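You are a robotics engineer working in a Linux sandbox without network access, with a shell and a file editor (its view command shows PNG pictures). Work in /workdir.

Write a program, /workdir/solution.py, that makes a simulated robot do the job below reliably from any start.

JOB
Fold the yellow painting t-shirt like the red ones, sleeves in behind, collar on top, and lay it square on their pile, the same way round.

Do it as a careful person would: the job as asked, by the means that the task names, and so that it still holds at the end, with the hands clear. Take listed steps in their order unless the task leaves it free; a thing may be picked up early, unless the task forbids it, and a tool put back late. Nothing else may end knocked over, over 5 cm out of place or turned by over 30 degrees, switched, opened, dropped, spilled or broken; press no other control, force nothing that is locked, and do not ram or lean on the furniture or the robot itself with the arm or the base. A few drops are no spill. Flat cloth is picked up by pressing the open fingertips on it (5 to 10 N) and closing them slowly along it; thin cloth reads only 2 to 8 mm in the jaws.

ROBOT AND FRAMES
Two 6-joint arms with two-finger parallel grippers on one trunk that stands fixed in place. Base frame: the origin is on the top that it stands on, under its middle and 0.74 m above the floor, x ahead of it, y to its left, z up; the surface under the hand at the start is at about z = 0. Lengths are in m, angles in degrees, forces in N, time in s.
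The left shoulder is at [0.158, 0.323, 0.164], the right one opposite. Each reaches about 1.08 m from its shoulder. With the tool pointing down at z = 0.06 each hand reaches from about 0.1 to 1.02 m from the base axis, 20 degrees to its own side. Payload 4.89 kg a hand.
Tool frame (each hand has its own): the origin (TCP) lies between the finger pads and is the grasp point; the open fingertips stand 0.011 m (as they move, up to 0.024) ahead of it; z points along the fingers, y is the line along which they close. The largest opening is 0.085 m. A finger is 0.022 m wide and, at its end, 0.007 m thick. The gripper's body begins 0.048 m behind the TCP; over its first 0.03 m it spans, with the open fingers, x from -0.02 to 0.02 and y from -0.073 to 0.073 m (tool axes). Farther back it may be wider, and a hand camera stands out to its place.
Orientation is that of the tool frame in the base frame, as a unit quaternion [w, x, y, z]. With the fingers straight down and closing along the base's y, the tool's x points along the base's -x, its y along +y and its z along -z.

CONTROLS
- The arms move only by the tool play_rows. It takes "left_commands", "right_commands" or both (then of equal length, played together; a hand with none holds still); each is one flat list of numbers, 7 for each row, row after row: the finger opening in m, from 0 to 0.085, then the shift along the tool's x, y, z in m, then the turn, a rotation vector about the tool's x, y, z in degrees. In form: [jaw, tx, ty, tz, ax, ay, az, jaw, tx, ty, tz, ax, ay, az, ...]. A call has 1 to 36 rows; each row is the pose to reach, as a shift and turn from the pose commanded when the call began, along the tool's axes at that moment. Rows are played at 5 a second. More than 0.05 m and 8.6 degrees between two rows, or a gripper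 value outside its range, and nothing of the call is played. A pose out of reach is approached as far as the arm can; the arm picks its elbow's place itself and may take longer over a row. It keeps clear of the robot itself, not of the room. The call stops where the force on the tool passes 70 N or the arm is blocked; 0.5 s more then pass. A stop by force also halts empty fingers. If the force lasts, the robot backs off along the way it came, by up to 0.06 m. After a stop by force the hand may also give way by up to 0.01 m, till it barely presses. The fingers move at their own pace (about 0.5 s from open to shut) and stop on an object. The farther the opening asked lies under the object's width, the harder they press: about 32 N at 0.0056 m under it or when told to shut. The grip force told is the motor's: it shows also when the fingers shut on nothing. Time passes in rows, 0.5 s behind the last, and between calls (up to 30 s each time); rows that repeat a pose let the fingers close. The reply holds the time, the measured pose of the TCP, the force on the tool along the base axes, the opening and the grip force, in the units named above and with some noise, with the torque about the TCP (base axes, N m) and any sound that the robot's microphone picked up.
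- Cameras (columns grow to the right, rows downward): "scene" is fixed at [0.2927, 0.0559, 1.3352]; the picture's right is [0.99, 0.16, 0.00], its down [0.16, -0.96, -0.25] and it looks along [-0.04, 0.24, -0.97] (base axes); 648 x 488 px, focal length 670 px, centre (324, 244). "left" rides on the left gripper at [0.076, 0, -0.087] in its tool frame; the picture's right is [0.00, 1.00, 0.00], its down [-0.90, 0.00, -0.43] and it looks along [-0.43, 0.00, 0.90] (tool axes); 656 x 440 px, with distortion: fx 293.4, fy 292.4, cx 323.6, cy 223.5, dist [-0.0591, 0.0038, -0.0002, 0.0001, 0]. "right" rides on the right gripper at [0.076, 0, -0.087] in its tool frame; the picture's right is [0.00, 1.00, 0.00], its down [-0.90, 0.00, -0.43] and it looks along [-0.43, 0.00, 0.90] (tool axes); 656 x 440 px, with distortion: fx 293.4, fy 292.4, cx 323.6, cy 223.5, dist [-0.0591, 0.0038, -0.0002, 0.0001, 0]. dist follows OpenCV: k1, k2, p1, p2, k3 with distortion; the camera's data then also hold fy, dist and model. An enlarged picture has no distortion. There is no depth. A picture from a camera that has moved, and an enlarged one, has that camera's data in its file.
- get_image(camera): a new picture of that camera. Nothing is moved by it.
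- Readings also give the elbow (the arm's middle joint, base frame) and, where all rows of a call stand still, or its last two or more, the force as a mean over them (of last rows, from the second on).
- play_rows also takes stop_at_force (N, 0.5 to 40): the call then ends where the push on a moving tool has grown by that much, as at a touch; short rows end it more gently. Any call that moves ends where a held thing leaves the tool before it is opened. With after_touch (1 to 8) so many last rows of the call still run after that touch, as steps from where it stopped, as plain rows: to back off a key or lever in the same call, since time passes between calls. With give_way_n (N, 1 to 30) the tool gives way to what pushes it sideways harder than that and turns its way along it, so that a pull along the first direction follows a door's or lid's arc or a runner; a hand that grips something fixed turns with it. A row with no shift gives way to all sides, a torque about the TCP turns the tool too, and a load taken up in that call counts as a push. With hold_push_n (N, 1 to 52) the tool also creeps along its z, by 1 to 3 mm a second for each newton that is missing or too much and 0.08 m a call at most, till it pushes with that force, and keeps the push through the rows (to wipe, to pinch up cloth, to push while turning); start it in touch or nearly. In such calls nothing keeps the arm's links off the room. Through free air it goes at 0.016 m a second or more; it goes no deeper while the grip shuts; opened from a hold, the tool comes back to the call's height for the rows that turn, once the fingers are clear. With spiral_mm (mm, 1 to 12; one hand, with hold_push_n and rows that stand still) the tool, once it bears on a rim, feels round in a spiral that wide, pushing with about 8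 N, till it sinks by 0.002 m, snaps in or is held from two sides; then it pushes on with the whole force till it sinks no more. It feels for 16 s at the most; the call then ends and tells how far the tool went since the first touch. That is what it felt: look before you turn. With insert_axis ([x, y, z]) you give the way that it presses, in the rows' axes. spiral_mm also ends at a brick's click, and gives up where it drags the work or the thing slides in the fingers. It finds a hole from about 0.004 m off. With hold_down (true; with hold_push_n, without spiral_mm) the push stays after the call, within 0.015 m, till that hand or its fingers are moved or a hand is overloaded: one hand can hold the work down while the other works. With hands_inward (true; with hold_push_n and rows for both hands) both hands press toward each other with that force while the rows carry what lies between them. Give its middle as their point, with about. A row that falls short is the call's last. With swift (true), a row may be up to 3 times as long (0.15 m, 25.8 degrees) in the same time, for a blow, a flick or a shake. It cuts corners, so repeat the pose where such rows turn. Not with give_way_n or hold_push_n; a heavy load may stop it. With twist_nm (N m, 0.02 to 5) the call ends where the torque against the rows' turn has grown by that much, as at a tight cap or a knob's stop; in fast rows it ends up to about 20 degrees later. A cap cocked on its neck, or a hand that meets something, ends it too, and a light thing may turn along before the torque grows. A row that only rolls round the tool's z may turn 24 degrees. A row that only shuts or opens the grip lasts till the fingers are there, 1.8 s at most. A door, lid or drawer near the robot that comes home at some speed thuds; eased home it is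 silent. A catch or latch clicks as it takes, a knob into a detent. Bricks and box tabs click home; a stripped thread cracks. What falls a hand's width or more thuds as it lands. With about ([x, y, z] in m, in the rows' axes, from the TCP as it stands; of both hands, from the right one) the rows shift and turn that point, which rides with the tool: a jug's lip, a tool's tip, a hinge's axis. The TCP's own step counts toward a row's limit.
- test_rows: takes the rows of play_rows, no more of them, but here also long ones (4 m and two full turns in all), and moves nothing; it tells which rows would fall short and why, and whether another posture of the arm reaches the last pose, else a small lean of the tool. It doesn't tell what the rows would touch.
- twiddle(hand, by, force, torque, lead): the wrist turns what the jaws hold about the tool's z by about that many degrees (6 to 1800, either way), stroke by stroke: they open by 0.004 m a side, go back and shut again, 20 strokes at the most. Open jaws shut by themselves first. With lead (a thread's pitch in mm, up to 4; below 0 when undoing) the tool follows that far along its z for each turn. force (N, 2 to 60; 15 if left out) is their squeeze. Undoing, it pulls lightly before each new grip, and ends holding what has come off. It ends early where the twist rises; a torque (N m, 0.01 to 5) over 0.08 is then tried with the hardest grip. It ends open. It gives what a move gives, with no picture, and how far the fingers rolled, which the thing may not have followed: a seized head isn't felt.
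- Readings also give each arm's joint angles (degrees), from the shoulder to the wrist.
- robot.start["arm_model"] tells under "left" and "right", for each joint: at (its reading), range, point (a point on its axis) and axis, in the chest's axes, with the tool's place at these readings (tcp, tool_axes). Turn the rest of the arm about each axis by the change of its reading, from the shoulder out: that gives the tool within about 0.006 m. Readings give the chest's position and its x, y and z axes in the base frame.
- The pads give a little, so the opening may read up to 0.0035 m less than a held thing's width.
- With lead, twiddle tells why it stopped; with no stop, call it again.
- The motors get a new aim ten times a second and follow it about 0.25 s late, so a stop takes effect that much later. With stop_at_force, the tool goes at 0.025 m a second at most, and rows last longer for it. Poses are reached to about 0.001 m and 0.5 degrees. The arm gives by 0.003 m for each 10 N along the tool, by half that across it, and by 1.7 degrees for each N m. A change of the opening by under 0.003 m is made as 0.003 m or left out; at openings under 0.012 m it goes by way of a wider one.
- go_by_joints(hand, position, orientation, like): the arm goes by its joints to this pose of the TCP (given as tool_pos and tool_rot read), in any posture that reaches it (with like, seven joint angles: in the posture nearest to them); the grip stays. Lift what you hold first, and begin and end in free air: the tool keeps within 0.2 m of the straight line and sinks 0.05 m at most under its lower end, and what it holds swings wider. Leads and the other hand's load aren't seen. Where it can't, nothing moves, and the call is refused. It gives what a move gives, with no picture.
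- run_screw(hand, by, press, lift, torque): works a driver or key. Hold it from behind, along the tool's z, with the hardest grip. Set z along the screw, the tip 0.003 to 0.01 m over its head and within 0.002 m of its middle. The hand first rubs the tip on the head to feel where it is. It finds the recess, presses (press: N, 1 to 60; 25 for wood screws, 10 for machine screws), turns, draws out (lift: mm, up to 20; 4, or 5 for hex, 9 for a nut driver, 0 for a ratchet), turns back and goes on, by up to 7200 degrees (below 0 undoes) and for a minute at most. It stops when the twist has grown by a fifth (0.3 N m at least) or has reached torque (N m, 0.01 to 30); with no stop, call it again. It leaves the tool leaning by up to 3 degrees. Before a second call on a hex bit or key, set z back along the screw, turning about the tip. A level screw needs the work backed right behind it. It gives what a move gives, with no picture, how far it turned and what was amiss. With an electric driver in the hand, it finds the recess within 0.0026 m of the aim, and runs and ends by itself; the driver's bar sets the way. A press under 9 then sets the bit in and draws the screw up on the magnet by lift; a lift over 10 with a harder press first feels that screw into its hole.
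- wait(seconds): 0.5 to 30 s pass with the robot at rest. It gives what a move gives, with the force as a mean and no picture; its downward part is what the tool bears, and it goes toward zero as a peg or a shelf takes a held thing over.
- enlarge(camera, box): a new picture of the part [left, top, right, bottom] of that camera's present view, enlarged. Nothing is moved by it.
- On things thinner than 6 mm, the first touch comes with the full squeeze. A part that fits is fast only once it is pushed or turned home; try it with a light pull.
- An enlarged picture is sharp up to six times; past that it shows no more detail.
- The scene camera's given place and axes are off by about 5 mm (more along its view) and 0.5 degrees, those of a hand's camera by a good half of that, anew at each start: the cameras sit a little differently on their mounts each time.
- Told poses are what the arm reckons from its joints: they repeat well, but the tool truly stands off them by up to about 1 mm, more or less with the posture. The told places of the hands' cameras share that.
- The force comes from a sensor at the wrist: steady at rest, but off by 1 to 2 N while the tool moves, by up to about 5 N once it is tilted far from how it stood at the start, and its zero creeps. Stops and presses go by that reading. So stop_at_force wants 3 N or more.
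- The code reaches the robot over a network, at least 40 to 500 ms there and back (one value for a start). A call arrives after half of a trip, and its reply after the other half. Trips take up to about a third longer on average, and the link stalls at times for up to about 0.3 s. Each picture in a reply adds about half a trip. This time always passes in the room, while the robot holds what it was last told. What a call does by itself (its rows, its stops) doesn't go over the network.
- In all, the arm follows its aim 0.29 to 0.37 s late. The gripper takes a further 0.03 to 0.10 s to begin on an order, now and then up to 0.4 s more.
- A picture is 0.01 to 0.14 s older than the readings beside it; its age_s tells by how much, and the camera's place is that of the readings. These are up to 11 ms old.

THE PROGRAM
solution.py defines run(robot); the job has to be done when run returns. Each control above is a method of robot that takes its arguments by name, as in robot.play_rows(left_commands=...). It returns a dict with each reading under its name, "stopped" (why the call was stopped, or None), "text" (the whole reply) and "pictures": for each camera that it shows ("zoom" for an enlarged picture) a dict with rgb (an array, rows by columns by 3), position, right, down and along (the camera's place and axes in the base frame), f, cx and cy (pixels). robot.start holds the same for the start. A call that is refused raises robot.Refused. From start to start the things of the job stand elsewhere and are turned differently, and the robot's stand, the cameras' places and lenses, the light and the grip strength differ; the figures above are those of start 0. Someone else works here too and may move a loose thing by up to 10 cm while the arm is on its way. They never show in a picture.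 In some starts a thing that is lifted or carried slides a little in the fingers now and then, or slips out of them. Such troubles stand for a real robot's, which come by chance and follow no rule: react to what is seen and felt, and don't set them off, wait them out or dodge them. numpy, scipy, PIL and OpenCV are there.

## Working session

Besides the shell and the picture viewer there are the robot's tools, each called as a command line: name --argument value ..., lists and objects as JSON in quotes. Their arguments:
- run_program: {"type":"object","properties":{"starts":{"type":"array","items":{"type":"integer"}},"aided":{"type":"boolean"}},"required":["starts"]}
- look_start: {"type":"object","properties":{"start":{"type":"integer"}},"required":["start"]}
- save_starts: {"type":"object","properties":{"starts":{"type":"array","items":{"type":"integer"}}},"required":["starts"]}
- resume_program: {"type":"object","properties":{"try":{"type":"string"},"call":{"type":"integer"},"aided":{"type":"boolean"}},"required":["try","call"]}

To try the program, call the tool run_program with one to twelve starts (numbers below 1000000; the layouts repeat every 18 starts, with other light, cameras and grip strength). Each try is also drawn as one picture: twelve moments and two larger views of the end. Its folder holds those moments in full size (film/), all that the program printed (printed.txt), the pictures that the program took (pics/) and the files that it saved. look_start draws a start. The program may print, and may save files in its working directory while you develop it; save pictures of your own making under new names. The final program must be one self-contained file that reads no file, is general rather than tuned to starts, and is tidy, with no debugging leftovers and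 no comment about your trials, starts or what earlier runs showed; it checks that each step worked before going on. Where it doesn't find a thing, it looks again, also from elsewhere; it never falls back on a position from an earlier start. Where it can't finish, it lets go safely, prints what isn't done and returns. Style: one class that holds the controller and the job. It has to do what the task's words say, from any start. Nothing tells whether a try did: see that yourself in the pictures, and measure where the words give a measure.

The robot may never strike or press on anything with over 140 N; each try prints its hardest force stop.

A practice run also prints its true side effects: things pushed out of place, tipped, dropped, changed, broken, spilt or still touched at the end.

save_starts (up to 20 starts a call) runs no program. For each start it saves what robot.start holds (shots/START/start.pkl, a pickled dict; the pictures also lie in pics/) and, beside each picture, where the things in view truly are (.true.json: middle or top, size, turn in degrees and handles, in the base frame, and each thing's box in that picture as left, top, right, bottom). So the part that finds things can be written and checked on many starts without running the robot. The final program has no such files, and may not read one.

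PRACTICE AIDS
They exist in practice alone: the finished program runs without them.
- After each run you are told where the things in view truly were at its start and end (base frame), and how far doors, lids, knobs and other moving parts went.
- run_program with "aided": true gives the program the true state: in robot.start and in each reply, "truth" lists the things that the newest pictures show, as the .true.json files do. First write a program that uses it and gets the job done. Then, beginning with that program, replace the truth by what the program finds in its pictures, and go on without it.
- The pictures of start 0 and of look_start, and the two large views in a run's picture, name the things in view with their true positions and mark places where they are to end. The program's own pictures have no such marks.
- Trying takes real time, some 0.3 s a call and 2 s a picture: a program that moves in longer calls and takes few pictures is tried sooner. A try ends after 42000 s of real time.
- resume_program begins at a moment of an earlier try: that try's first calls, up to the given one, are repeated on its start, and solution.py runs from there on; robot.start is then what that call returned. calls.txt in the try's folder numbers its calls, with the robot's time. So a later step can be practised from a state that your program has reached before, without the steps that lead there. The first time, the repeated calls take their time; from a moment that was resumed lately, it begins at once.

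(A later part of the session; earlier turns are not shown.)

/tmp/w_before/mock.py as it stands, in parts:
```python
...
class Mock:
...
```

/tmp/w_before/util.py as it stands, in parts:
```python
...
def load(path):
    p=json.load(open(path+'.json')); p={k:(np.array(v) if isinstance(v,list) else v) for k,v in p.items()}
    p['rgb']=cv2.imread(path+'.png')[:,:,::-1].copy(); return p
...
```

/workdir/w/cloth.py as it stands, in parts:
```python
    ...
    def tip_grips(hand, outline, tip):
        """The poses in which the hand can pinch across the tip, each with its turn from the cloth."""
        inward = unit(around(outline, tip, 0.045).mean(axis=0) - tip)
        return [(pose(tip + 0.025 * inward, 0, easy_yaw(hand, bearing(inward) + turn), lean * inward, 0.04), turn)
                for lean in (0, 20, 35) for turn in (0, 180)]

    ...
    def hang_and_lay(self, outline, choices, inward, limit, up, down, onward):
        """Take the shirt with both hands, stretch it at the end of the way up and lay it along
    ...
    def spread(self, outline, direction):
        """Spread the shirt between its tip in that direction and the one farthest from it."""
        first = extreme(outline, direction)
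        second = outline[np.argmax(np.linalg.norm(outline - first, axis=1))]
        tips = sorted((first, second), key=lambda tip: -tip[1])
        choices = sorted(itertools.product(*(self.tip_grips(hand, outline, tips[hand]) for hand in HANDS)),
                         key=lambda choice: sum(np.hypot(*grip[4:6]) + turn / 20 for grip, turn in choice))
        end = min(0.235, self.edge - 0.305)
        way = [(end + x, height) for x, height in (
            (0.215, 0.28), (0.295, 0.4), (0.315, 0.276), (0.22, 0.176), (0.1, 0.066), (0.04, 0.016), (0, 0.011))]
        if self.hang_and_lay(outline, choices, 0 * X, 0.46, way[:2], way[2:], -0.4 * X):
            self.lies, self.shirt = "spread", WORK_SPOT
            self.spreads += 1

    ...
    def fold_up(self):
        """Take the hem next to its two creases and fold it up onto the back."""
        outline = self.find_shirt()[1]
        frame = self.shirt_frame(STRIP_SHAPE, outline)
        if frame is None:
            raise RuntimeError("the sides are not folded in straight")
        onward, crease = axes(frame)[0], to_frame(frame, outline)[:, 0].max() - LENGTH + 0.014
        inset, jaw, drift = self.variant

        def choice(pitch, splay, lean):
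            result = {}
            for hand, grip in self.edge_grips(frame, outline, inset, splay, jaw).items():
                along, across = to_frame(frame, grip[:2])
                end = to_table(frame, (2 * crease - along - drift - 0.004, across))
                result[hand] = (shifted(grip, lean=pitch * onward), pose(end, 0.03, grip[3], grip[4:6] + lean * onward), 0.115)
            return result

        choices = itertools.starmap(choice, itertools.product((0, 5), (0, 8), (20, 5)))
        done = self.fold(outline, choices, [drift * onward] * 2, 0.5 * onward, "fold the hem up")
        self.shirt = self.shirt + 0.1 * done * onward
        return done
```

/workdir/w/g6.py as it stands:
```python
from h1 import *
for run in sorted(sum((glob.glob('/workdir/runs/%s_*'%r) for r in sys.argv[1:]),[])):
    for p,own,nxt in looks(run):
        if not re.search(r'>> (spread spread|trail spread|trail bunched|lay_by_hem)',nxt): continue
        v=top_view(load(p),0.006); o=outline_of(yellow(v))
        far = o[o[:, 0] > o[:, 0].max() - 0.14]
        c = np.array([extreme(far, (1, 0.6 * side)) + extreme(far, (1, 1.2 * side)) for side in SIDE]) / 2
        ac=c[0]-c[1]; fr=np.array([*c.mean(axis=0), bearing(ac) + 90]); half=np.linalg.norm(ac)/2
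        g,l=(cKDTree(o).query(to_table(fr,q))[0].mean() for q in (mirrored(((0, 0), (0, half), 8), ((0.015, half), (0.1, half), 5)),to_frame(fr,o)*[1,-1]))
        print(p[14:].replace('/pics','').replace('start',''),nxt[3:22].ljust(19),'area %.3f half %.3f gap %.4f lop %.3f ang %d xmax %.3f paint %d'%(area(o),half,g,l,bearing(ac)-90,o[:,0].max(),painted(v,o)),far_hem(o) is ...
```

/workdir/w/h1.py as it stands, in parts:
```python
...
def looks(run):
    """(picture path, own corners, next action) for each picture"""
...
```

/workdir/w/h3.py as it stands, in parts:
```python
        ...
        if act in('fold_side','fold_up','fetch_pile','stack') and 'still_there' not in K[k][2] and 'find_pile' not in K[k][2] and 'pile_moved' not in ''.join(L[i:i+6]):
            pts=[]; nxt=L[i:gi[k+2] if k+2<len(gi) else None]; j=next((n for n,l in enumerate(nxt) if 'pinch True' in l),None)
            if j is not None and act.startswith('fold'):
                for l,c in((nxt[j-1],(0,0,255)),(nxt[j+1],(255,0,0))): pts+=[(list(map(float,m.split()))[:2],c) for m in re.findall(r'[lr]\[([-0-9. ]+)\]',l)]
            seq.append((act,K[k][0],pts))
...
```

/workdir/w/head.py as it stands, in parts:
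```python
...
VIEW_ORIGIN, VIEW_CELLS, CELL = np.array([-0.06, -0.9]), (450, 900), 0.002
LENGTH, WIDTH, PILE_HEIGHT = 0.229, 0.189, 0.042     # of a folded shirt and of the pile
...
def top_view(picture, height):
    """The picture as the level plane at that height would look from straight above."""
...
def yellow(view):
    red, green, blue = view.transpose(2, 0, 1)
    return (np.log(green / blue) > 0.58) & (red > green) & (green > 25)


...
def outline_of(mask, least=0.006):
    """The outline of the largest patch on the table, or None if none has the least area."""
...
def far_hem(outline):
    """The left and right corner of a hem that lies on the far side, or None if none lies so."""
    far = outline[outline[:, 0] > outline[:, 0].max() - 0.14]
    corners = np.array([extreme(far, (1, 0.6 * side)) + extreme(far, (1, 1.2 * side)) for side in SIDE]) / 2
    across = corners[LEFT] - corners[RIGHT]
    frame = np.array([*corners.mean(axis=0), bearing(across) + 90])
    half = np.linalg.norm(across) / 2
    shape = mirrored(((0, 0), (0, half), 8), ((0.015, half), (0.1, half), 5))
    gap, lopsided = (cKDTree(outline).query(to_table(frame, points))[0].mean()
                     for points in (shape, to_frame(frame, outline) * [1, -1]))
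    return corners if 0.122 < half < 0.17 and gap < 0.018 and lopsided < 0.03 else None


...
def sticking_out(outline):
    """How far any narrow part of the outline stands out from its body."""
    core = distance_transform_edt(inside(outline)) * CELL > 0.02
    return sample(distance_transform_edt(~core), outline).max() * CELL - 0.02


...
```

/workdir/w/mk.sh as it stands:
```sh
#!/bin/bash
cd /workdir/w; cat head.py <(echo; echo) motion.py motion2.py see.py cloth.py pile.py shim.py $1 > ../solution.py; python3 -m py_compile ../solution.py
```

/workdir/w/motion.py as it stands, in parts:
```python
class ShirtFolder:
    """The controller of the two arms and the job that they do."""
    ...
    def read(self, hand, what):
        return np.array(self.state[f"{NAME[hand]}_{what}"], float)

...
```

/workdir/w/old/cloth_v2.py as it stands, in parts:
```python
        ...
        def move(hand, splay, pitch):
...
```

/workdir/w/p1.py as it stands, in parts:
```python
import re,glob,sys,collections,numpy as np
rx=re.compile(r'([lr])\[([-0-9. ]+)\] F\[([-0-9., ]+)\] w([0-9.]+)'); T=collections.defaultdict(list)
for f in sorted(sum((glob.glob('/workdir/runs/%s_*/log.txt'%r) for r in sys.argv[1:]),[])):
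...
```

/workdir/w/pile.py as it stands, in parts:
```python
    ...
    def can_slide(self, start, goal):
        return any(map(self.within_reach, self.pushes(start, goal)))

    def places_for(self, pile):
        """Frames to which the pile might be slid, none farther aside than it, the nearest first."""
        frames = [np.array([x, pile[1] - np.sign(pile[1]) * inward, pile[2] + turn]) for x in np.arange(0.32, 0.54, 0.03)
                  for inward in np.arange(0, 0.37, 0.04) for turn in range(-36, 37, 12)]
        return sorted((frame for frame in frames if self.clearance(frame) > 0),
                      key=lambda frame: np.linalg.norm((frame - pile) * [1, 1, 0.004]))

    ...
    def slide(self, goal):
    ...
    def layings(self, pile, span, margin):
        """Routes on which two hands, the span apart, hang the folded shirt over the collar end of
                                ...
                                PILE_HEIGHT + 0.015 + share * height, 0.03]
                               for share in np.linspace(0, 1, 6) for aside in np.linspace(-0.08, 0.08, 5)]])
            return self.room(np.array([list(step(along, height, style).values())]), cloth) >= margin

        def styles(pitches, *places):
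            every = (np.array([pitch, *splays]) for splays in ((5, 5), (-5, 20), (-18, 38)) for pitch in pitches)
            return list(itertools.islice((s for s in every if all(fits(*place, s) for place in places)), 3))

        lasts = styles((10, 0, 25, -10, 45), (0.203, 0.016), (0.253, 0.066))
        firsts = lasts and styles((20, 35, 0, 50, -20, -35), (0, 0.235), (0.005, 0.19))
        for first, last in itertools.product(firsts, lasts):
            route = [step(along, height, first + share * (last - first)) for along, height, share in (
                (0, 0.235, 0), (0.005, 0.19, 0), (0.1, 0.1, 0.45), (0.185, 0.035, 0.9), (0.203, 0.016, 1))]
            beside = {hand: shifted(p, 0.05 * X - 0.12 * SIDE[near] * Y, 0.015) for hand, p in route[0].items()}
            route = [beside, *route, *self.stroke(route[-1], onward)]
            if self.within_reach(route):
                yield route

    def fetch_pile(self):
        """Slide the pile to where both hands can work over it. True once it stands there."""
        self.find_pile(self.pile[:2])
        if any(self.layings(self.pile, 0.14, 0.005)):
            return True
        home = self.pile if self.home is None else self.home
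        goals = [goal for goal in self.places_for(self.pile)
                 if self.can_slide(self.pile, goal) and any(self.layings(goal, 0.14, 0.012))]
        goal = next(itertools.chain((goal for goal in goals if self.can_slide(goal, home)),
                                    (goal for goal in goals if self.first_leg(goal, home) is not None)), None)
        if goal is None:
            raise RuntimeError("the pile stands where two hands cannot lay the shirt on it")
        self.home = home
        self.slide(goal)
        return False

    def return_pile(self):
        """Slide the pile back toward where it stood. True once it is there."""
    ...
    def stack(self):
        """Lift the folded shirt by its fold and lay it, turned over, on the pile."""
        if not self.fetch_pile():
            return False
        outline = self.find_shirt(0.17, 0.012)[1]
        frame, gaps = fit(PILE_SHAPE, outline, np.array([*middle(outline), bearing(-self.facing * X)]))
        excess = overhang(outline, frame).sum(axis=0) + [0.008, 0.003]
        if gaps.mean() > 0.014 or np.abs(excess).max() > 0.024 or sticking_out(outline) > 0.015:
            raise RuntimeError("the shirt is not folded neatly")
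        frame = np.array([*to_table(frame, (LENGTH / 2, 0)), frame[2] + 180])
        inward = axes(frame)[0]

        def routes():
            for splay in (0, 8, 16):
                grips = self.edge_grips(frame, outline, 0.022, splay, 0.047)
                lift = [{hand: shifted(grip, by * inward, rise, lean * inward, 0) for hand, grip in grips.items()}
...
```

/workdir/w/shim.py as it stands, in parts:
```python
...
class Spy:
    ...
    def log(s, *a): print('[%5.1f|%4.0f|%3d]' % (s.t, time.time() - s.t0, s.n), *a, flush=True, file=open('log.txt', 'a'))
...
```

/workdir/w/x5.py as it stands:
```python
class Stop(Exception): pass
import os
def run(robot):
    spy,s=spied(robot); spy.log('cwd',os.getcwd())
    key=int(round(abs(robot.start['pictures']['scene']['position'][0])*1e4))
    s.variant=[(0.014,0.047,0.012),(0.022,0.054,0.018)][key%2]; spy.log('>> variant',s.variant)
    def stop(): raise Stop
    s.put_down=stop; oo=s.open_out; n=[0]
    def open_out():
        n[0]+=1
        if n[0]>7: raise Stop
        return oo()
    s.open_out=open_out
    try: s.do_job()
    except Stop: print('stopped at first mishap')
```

View /tmp/m.png

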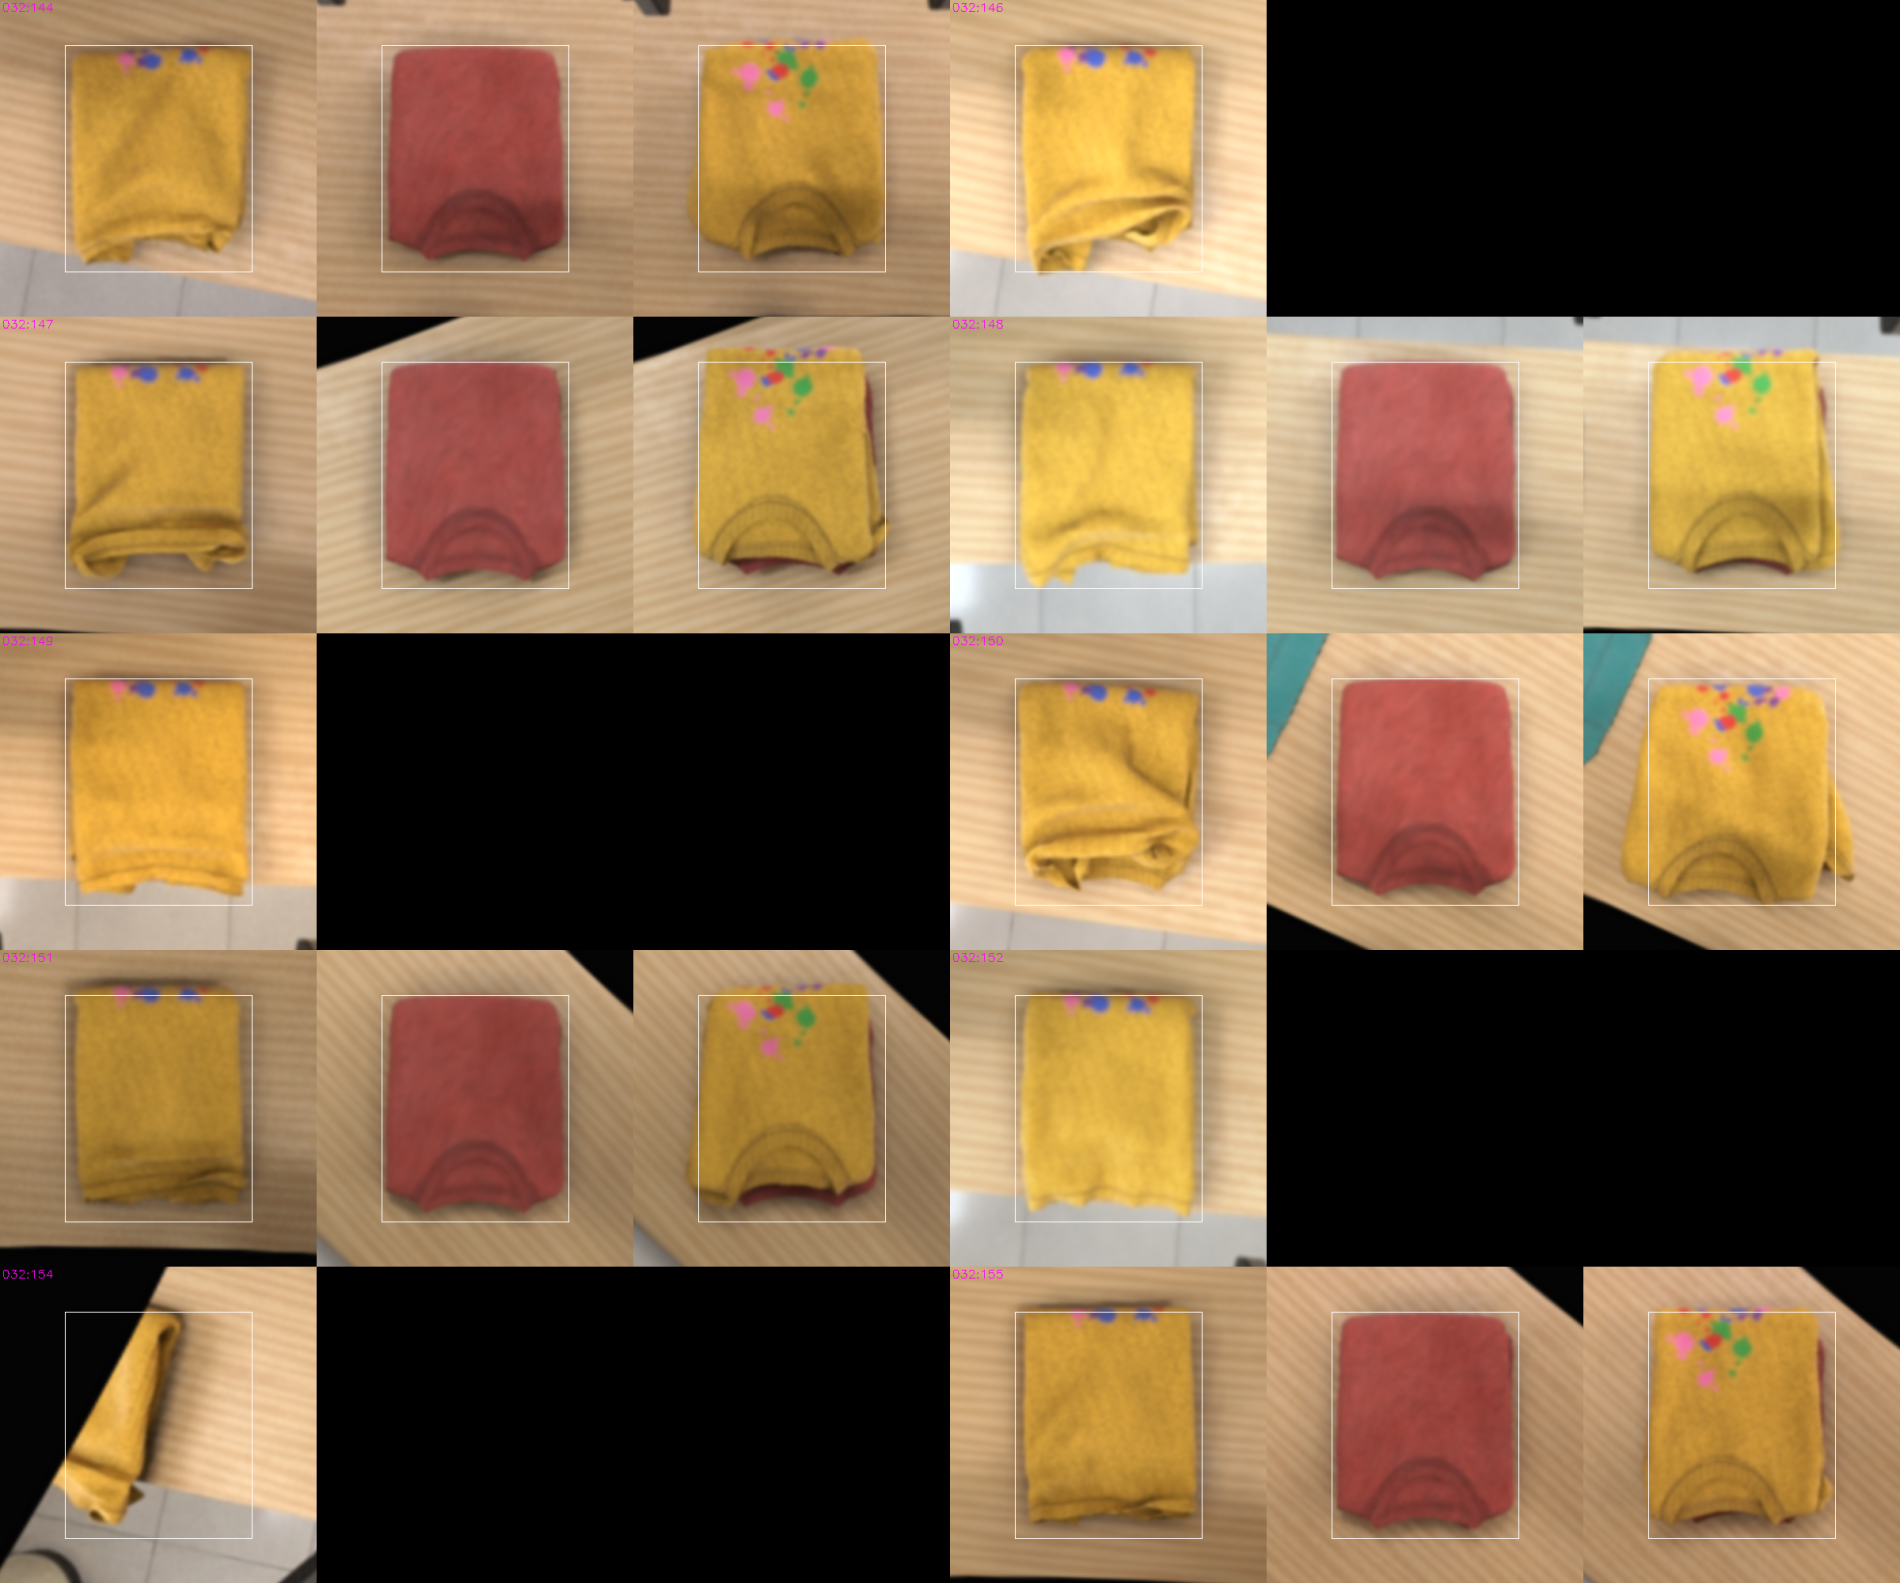

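```bash
cd /workdir/w; for r in /workdir/runs/032*; do if grep -q ">> fold_up" $r/log.txt 2>/dev/null; then echo -n "${r##*start} $(grep -o 'variant (0.0..' $r/log.txt | cut -c10-)"; awk '/>> fold_up/{f=1} f&&/pinch (True|False)/{printf "%s | %s | ", prev2, prev; getline; print $0; exit} {prev2=prev; prev=$0}' $r/log.txt | sed -E 's/\[ *[0-9.]+\| *[0-9]+\| *[0-9]+\]//g; s/ +/ /g; s/rows [0-9]+//g; s/([lr])\[[^]]* ([0-9.]+) *\] F\[[^]]*, ([-0-9.]+)\]/\1 z\2 F\3/g' | cut -c1-190; fi; done; python3 g6.py 032 | grep -E "145|153"; python3 sq.py 8 032:145 032:153 032:146:3 032:150:3 032:147:3; grep find_pile /workdir/runs/032_start154/log.txt
```

```text
144 0.014  l z0.026 F7.1 w0.0475 r z0.025 F6.5 w0.0473 |  l z0.028 F6.9 w0.004 r z0.028 F6.0 w0.004 |  l z0.052 F-0.5 w0.0036 r z0.052 F-1.4 w0.0036 
146 0.022  l z0.026 F8.2 w0.0553 r z0.024 F4.7 w0.0547 |  l z0.03 F14.2 w0.004 r z0.028 F9.7 w0.004 |  l z0.052 F0.5 w0.0036 r z0.053 F-0.8 w0.004 
147 0.014  l z0.025 F5.9 w0.0472 r z0.027 F9.5 w0.0479 |  l z0.028 F6.5 w0.0063 r z0.03 F9.3 w0.0036 |  l z0.053 F0.0 w0.0056 r z0.053 F0.4 w0.0036 
148 0.022  l z0.024 F5.9 w0.0548 r z0.024 F4.8 w0.0548 |  l z0.028 F10.4 w0.0044 r z0.028 F6.7 w0.0036 |  l z0.053 F1.8 w0.004 r z0.053 F0.4 w0.0036 
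149 0.014  l z0.024 F8.1 w0.0481 r z0.024 F9.3 w0.0481 |  l z0.028 F8.8 w0.0036 r z0.028 F11.0 w0.0032 |  l z0.053 F-0.1 w0.0036 r z0.052 F0.4 w0.0032 
150 0.014  l z0.026 F9.3 w0.0484 r z0.026 F9.0 w0.0479 |  l z0.029 F10.1 w0.0067 r z0.029 F9.1 w0.0036 |  l z0.053 F2.1 w0.0059 r z0.052 F0.5 w0.0036 
151 0.014  l z0.025 F6.2 w0.0473 r z0.026 F7.8 w0.0476 |  l z0.028 F5.3 w0.0036 r z0.029 F9.0 w0.0036 |  l z0.052 F0.2 w0.0036 r z0.053 F-0.8 w0.0036 
152 0.022  l z0.024 F3.5 w0.0542 r z0.024 F4.6 w0.0542 |  l z0.028 F5.7 w0.004 r z0.028 F9.1 w0.0043 |  l z0.053 F-0.5 w0.004 r z0.052 F-0.8 w0.0037 
154 0.022  l z0.024 F4.6 w0.0547 r z0.024 F4.7 w0.054 |  l z0.028 F6.7 w0.0043 r z0.028 F9.5 w0.0043 |  l z0.052 F0.8 w0.0043 r z0.053 F-0.3 w0.0043 
155 0.022  l z0.024 F5.1 w0.0547 r z0.024 F3.4 w0.0547 |  l z0.028 F5.7 w0.0046 r z0.028 F4.4 w0.0049 |  l z0.052 F-0.1 w0.0046 r z0.053 F0.1 w0.0049 
032_144/063_left lay_by_hem spread   area 0.094 half 0.145 gap 0.0093 lop 0.011 ang -2 xmax 0.518 paint 0 True
032_145/041_left spread spread       area 0.092 half 0.111 gap 0.0115 lop 0.046 ang -9 xmax 0.496 paint 0 False
032_145/059_left spread spread       area 0.092 half 0.138 gap 0.0201 lop 0.034 ang 0 xmax 0.490 paint 1 False
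032_153/045_left trail spread        area 0.046 half 0.173 gap 0.0294 lop 0.027 ang -10 xmax 0.364 paint 0 False
032_153/049_left trail spread        area 0.045 half 0.173 gap 0.0296 lop 0.028 ang -10 xmax 0.364 paint 0 False
032_153/085_left trail spread        area 0.059 half 0.160 gap 0.0151 lop 0.035 ang -18 xmax 0.442 paint 0 False
032_153/118_left lay_by_hem spread   area 0.084 half 0.163 gap 0.0117 lop 0.024 ang 10 xmax 0.476 paint 0 True
032_154/062_left lay_by_hem spread   area 0.098 half 0.145 gap 0.0049 lop 0.009 ang -7 xmax 0.504 paint 0 True
[  3.7|   4|  4] << find_pile [  0.31    0.512 335.936]
[208.4|2197| 99] << find_pile [  0.309   0.512 336.183]
```

View /tmp/m.png

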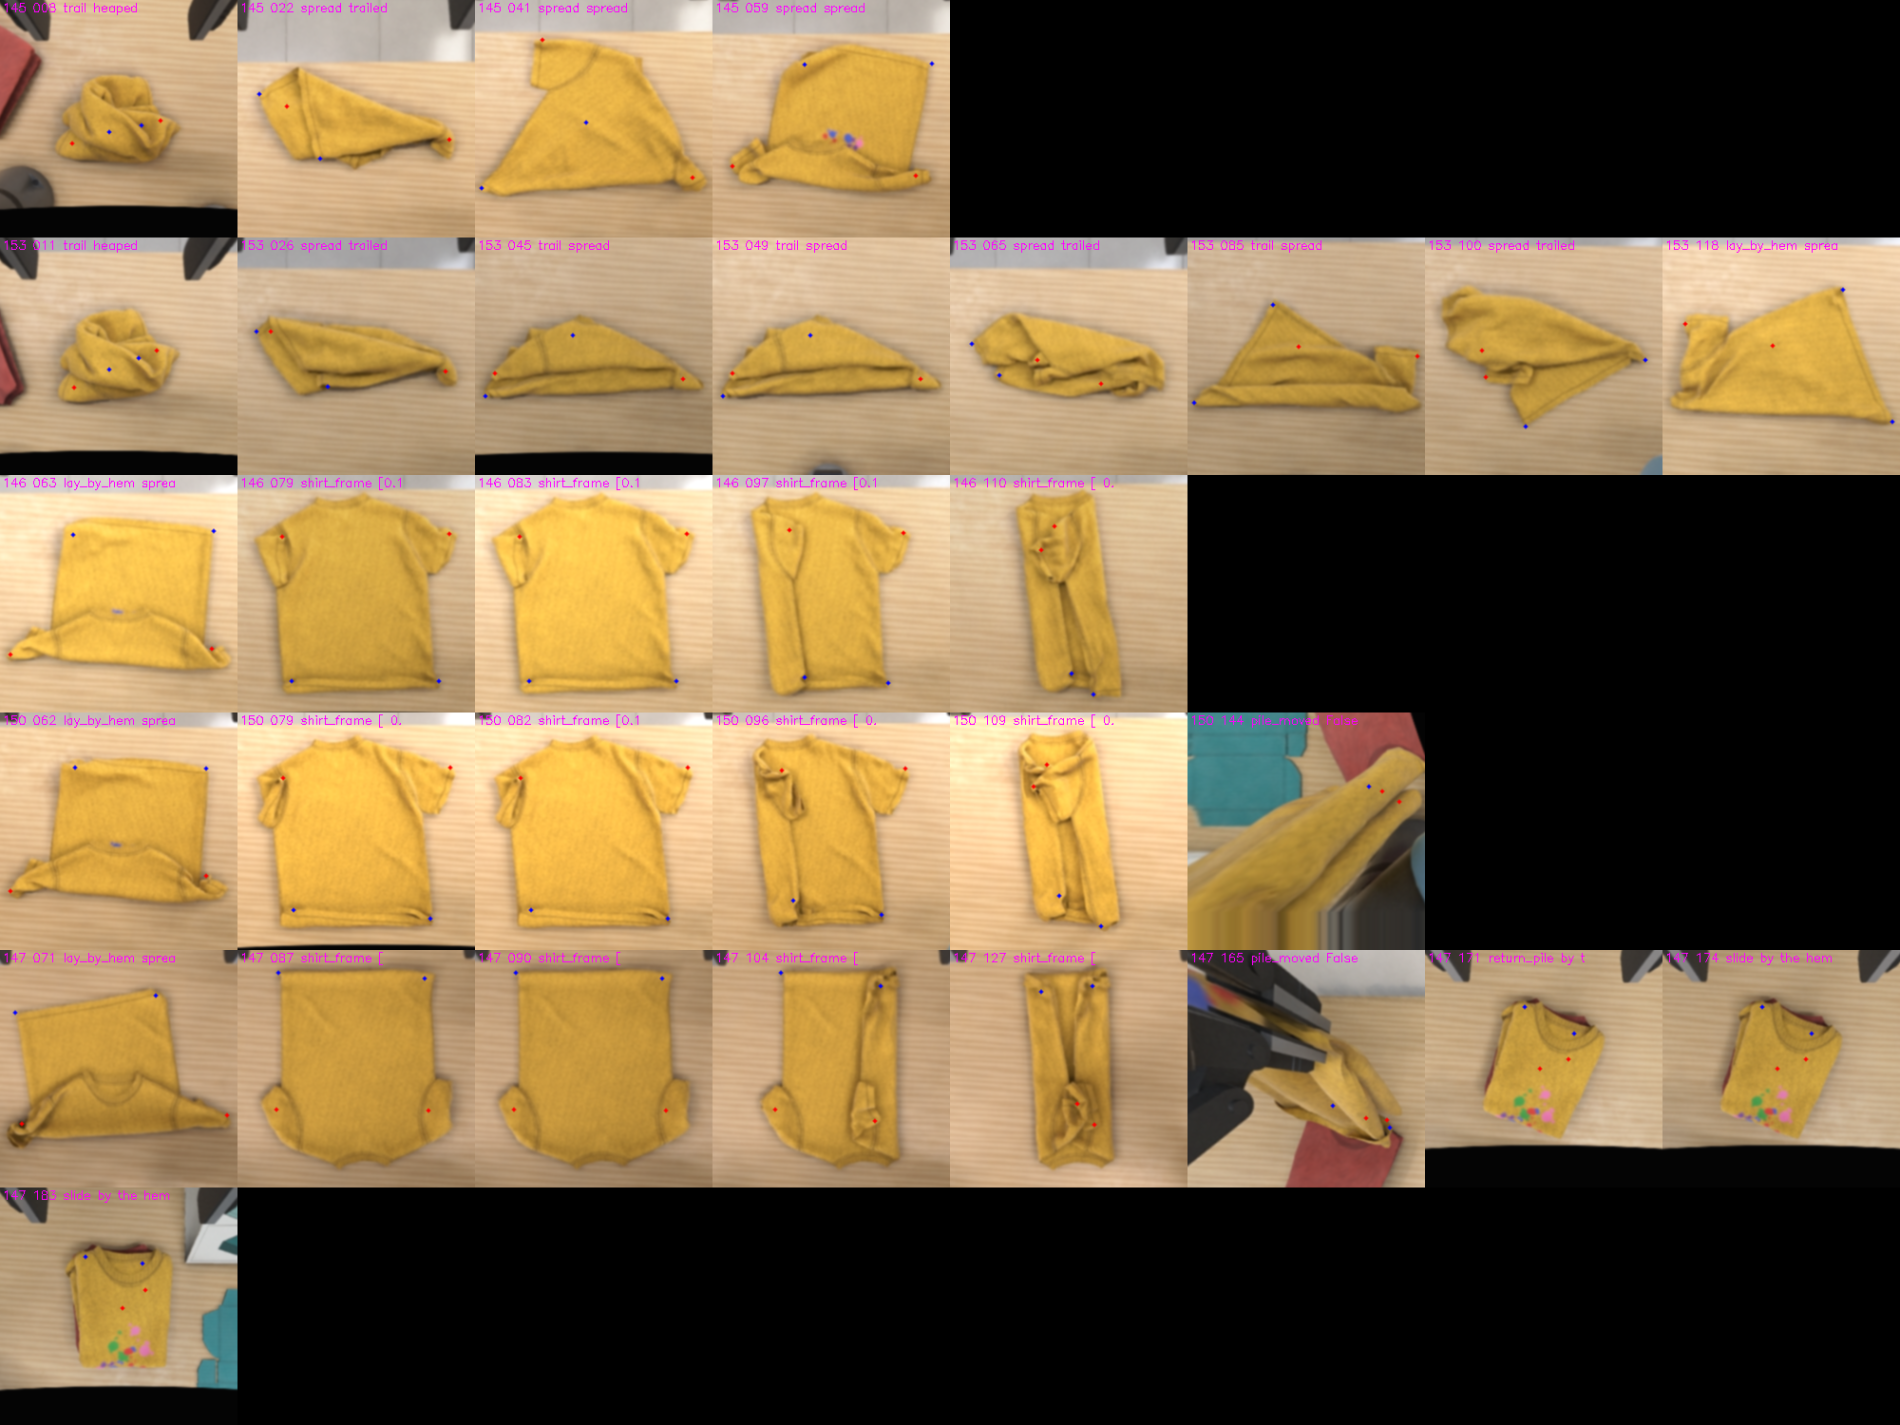

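```bash
cd /workdir/w; cat > g7.py <<'E'
# hems before and after lay_by_hem
from h1 import *
def cut(p,c,own,pts=(),w=0.38,h=0.11):
    v=top_view(load(p),0.006); a,b=np.meshgrid(np.arange(h/2,-h/2,-0.0008),np.arange(w/2,-w/2,-0.0008),indexing='ij'); c=c(outline_of(yellow(v))); P=(np.dstack([a,b])+c-VIEW_ORIGIN)/CELL
    im=np.clip(cv2.remap(v,P[...,1].astype(np.float32),P[...,0].astype(np.float32),cv2.INTER_CUBIC),0,255).astype(np.uint8)[:,:,::-1].copy()
    px=lambda q:(int((w/2-q[1]+c[1])/0.0008),int((h/2-q[0]+c[0])/0.0008))
    for q in own[:2]: cv2.circle(im,px(q),2,(255,0,0),-1)
    for q in pts: cv2.circle(im,px(q),3,(0,0,255),-1)
    return im
ims=[]
for run in sorted(sum((glob.glob('/workdir/runs/%s_*'%r) for r in sys.argv[1:]),[])):
    K=looks(run); T=open(run+'/log.txt').read(); k=[i for i,q in enumerate(K) if 'lay_by_hem' in q[2]]
    if not k or k[-1]+2>=len(K): continue
    k=k[-1]; L=T[T.rindex('>> lay_by_hem'):].split('\n'); j=next(n for n,l in enumerate(L) if 'pinch True' in l); j2=next(n for n,l in enumerate(L) if 'stretch' in l)
    P=lambda l:[list(map(float,m.split()))[:2] for m in re.findall(r'[lr]\[([-0-9. ]+)\]',l)]
    a=cut(K[k][0],lambda o:np.mean(P(L[j-1]),0),K[k][1],P(L[j-1])); b=cut(K[k+2][0],lambda o:np.mean(P(L[j2+1]),0),K[k+2][1],P(L[j2+1]))
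    cv2.putText(a,run[-3:]+' '+' '.join(re.findall(r'w([0-9.]+)',L[j-1])),(130,120),0,0.5,(255,0,255),1); ims+=[a,b]
while len(ims)%4: ims.append(0*ims[0])
cv2.imwrite('/tmp/m.png',np.vstack([np.hstack(ims[i:i+4]) for i in range(0,len(ims),4)]))
E
python3 g7.py 029 032
```

```text
(no output)
```

View /tmp/m.png

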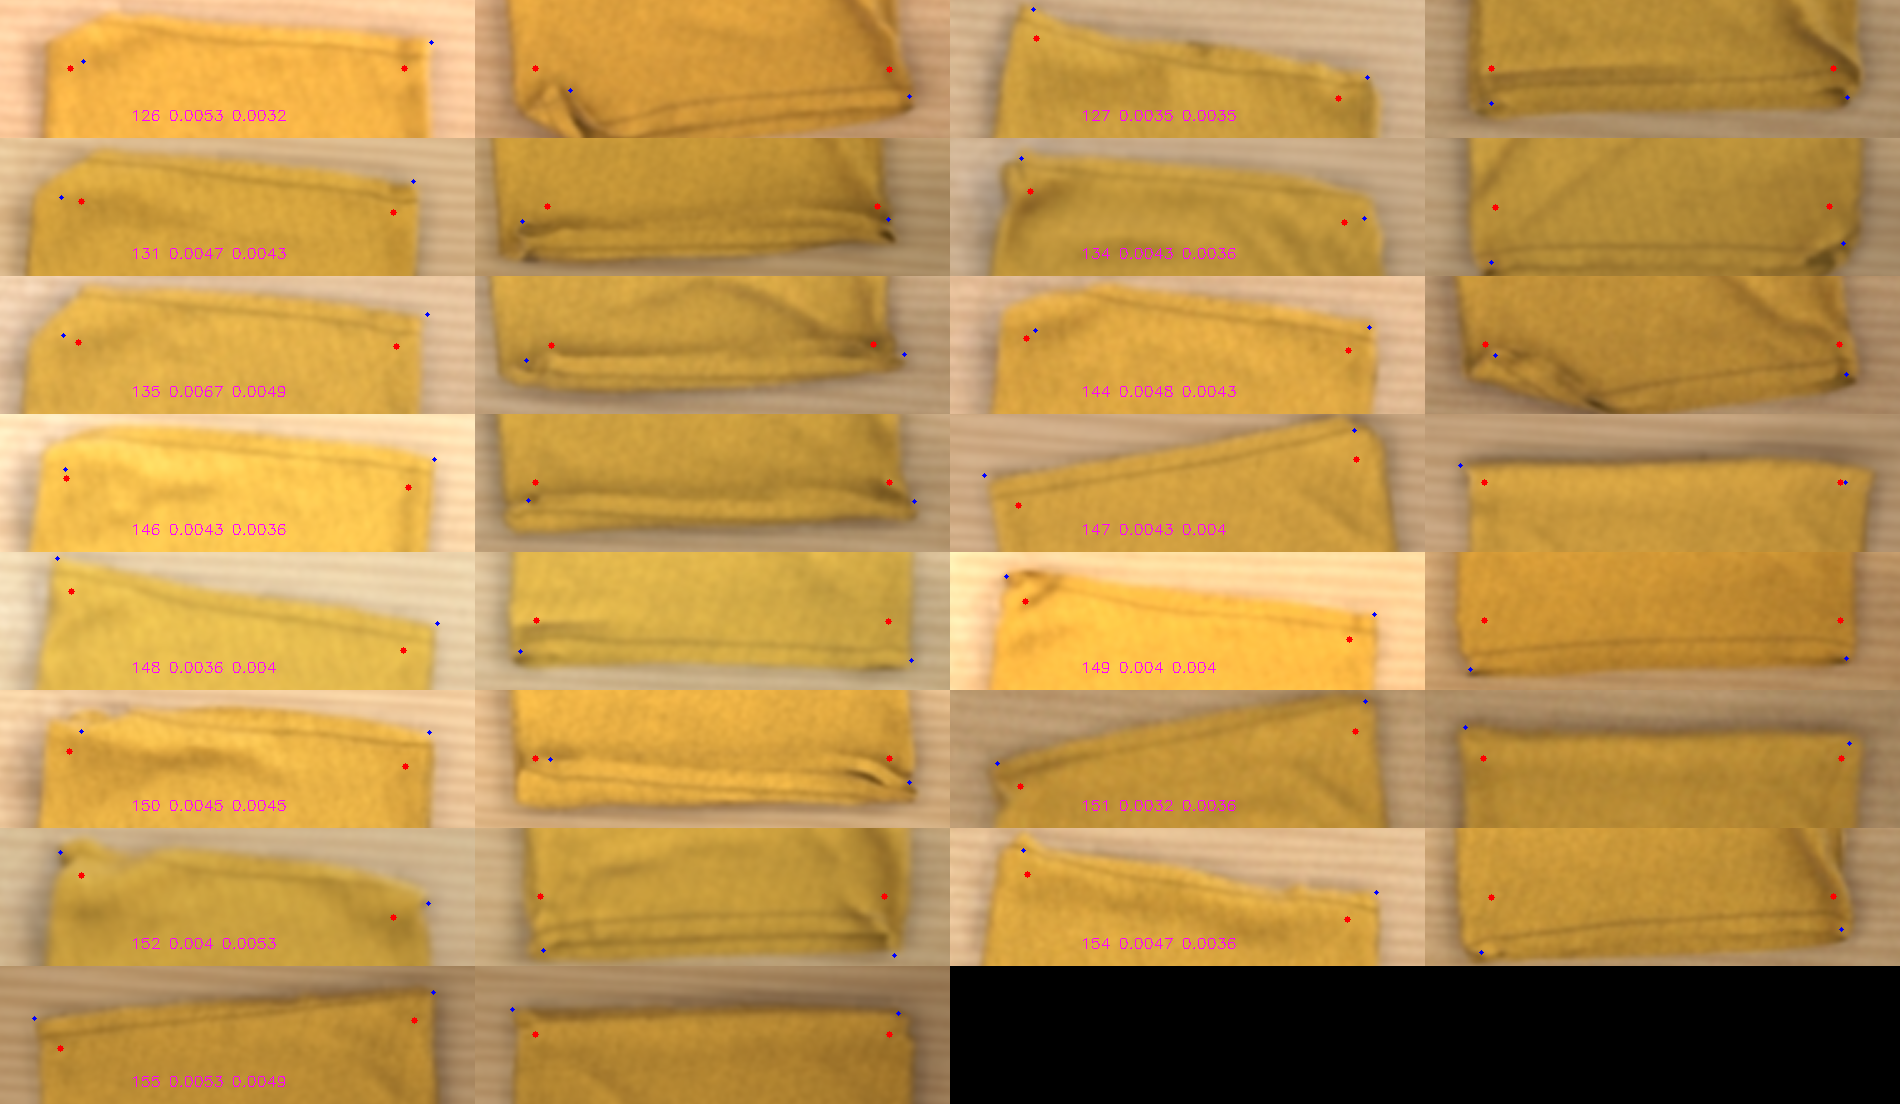

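```bash
cd /workdir/w; nproc; grep test /workdir/runs/032_start145/log.txt | cut -c18-150 | sort | uniq -c | head -4; for s in 147 151 155; do grep test /workdir/runs/032_start$s/log.txt | cut -c18-150 | sed -E 's/row [0-9]+/row/g' | uniq -c; done; cat > t11.py <<'E'
from h1 import *
from mock import Mock
import time
s=ShirtFolder(Mock(10,[])); p=np.array([0.309,0.512,336.183]); print(s.edge)
for m in (0.005,0.002,0,-0.005): print(m,any(s.layings(p,0.14,m)),any(s.layings(p,0.128,m)))
t=time.time(); P=s.places_for(p); A=[g for g in P if s.can_slide(p,g)]; print(len(P),len(A),time.time()-t)
for g in A: print(g.round(3),[int(any(s.layings(g,0.14,m))) for m in (0.012,0.005)],s.can_slide(g,p),end=' | ')
E
python3 t11.py
```

```text
2
     18 test right hand would fall short: row 18, 19 (row 18: the arm would meet the robot's body; short by 0.011 m and 0.0 degrees; another 
     18 test right hand would fall short: row 20, 21 (row 20: the arm would meet the robot's body; short by 0.011 m and 0.0 degrees; another 
      1 test left hand would fall short: row, 13, 14, 15, 16, 17, 18 (row: the arm would meet the other arm; short by 0.007 m and 0.0 d
      1 test left hand would fall short: row, 16, 17, 18, 19, 20, 21 (row: the arm would meet the other arm; short by 0.007 m and 0.0 d
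      1 test left hand would fall short: row, 13, 14, 15, 16, 17, 18 (row: the arm would meet the other arm; short by 0.007 m and 0.0 d
      1 test left hand would fall short: row, 16, 17, 18, 19, 20, 21 (row: the arm would meet the other arm; short by 0.007 m and 0.0 d
      1 test left hand would fall short: row, 12, 13, 14, 15, 16, 17 (row: the arm would meet the other arm; short by 0.007 m and 1.0 d
      1 test left hand would fall short: row, 14, 15, 16, 17, 18, 19 (row: the arm would meet the other arm; short by 0.007 m and 1.0 d
      1 test left hand would fall short: row, 12, 13, 14, 15, 16, 17 (row: the arm would meet the other arm; short by 0.007 m and 1.0 d
      1 test left hand would fall short: row, 14, 15, 16, 17, 18, 19 (row: the arm would meet the other arm; short by 0.007 m and 1.0 d
      1 test left hand would fall short: row, 4, 5, 6 (row: the arm would meet the other arm; short by 0.005 m and 2.0 degrees; another p
      1 test left hand would fall short: row (row: the arm would meet the other arm; short by 0.09 m and 44.0 degrees; another posture of
      2 test right hand would fall short: row (row: the arm would meet the robot's body; short by 0.005 m and 0.0 degrees; no clear pos
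      1 test left hand would fall short: row (row: the arm would meet the other arm; short by 0.092 m and 44.0 degrees; another posture o
      1 test left hand would fall short: row, 20 (row: the arm would meet the other arm; short by 0.015 m and 0.0 degrees; another post
      1 test left hand would fall short: row, 22 (row: the arm would meet the other arm; short by 0.015 m and 0.0 degrees; another post
      1 test left hand would fall short: row, 17, 18 (row: the arm would meet the other arm; short by 0.015 m and 0.0 degrees; another 
      1 test left hand would fall short: row, 20, 21 (row: the arm would meet the other arm; short by 0.015 m and 0.0 degrees; another 
      1 test left hand would fall short: row, 17, 18 (row: the arm would meet the other arm; short by 0.015 m and 0.0 degrees; another 
      1 test left hand would fall short: row, 20, 21 (row: the arm would meet the other arm; short by 0.015 m and 0.0 degrees; another 
      1 test left hand would fall short: row, 16, 17 (row: the arm would meet the other arm; short by 0.015 m and 0.0 degrees; another 
      1 test left hand would fall short: row, 18, 19 (row: the arm would meet the other arm; short by 0.015 m and 0.0 degrees; another 
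      1 test left hand would fall short: row, 16, 17 (row: the arm would meet the other arm; short by 0.015 m and 0.0 degrees; another 
      1 test left hand would fall short: row, 18, 19 (row: the arm would meet the other arm; short by 0.015 m and 0.0 degrees; another 
      1 test left hand would fall short: row (row: the arm would meet the other arm; short by 0.009 m and 4.0 degrees; another posture of
      1 test left hand would fall short: row, 5, 6 (row: the arm would meet the other arm; short by 0.092 m and 44.0 degrees; another pos
0.52
0.005 False True
0.002 True True
0 True True
-0.005 True True
87 5 0.23466086387634277
[  0.32    0.392 348.183] [1, 1] False | [  0.32    0.352 348.183] [1, 1] False | [  0.32    0.312 348.183] [1, 1] False | [  0.35    0.312 360.183] [1, 1] False | [  0.35    0.272 360.183] [1, 1] False | 
```

```bash
cd /workdir/w; cat > ed.py <<'E'
def rep(f,*pairs):
    s=open(f).read()
    for a,b in zip(pairs[::2],pairs[1::2]):
        assert s.count(a)==1,(s.count(a),a)
        s=s.replace(a,b)
    open(f,'w').write(s)
E
python3 - <<'E'
from ed import rep
rep('cloth.py','''        end = min(0.235, self.edge - 0.305)
        way = [(end + x, height) for x, height in (
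            (0.215, 0.28), (0.295, 0.4), (0.315, 0.276), (0.22, 0.176), (0.1, 0.066), (0.04, 0.016), (0, 0.011))]
        if self.hang_and_lay(outline, choices, 0 * X, 0.46, way[:2], way[2:], -0.4 * X):
''','''        out, end = min(0.64, self.edge + 0.08), min(0.235, self.edge - 0.302)
        up = (0.45, 0.28), (out, 0.4)
        down = (out - 0.01, 0.35), (out - 0.05, 0.265), (end + 0.11, 0.066), (end + 0.04, 0.016), (end, 0.011)
        if self.hang_and_lay(outline, choices, 0 * X, 0.46, up, down, 0 * X):
''','tip + 0.025 * inward','tip + 0.02 * inward','- LENGTH + 0.014','- LENGTH + 0.004')
rep('head.py','0.122 < half < 0.17','0.122 < half < 0.16')
rep('pile.py','''        if any(self.layings(self.pile, 0.14, 0.005)):''','''        if any(self.layings(self.pile, 0.13, 0.005)):''','self.layings(goal, 0.14, 0.012)','self.layings(goal, 0.13, 0.012)',
'''        if goal is None:
            raise RuntimeError("the pile stands where two hands cannot lay the shirt on it")
        self.home = home
        self.slide(goal)
        return False
''','''        if goal is not None:
            self.home = home
            self.slide(goal)
        return goal is None
''','''True once it stands there."""
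        self.find_pile''','''True once it need or can not move."""
        self.find_pile''',
'sticking_out(outline) > 0.015','sticking_out(outline) > 0.024','(0.203, 0.016), (0.253, 0.066)','(0.197, 0.016), (0.247, 0.066)','(0.185, 0.035, 0.9), (0.203, 0.016, 1)','(0.18, 0.035, 0.9), (0.197, 0.016, 1)')
E
./mk.sh x5.py; cat > t12.py <<'E'
from h1 import *
from mock import Mock
import json,time
rng=np.random.default_rng(1); amp=float(sys.argv[1])
for st in range(18):
    T=json.load(open(glob.glob('/workdir/shots/%d/**/*scene.true.json'%st,recursive=True)[0])); T=T if isinstance(T,list) else T['things']
    t=max((t for t in T if 'red t' in t['name']),key=lambda t:t['centre'][2],default=None)
    if t is None: print(st,'?'); continue
    out=''; s=ShirtFolder(Mock(st,[])); s.find_pile=lambda *a:None; s.slide=lambda g:setattr(s,'pile',g+rng.normal(size=3)*[0.008,0.008,3]); t0=time.time()
    for k in range(6):
        s.home=None; s.pile=np.array([*t['centre'][:2],t['yaw']-90])+rng.uniform(-1,1,3)*[amp,amp,2]; n=m=0
        while not s.fetch_pile() and n<6: n+=1
        ok=any(s.layings(s.pile,0.125,0))
        try:
            while not s.return_pile() and m<6: m+=1
        except RuntimeError: m='X%.2f'%np.linalg.norm((s.pile-s.home)[:2])
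        out+=' %d%s%s'%(n,'/' if ok else '!',m)
    print(st,t['centre'][:2],t['yaw']-90,out,'%.1fs'%((time.time()-t0)/6))
E
python3 t12.py 0.006
```

```text
0 [0.31, 0.433] -5.0  0/0 0/0 0/0 1/1 1/3 0/0 0.6s
1 [0.325, 0.494] -29.0  0/0 0/0 0/0 0/0 0/0 0/0 0.1s
2 [0.321, 0.476] 23.0  0/0 0/0 0/0 0/0 0/0 0/0 0.1s
3 [0.269, -0.588] -178.0  1/2 1/2 1/2 1/2 1/X0.10 1/2 13.1s
4 [0.428, 0.465] 3.0  0/0 0/0 0/0 0/0 0/0 0/0 0.1s
5 [0.292, 0.461] 3.0  1/1 1/1 1/1 1/1 1/1 1/1 1.6s
6 [0.297, 0.518] 21.0  0/0 0/0 0/0 1/1 0/0 0/0 0.8s
7 [0.255, -0.633] -157.0  1/1 1/1 1/1 1/1 1/1 1!2 11.4s
8 [0.392, 0.479] 2.0  0/0 0/0 0/0 0/0 0/0 0/0 0.1s
9 [0.336, 0.504] 19.0  0/0 0/0 0/0 0/0 0/0 0/0 0.2s
10 [0.313, 0.511] -24.0  0/0 0/0 0/0 0/0 0/0 0/0 0.1s
11 [0.239, -0.676] -152.0  1/1 1/1 1/1 1/1 1/1 1/2 13.8s
12 [0.33, 0.444] -16.0  0/0 0/0 0/0 0/0 0/0 0/0 0.1s
13 [0.294, 0.497] 18.0  1/2 1/1 0/0 1/1 1/2 1/1 2.4s
14 [0.324, 0.462] 27.0  0/0 0/0 0/0 0/0 0/0 0/0 0.2s
15 [0.369, 0.607] 33.0  1/2 1/1 1/1 1/2 2/1 1/1 2.3s
16 [0.387, 0.447] -21.0  0/0 0/0 0/0 0/0 0/0 0/0 0.1s
17 [0.352, 0.467] 3.0  0/0 0/0 0/0 0/0 0/0 0/0 0.1s
```

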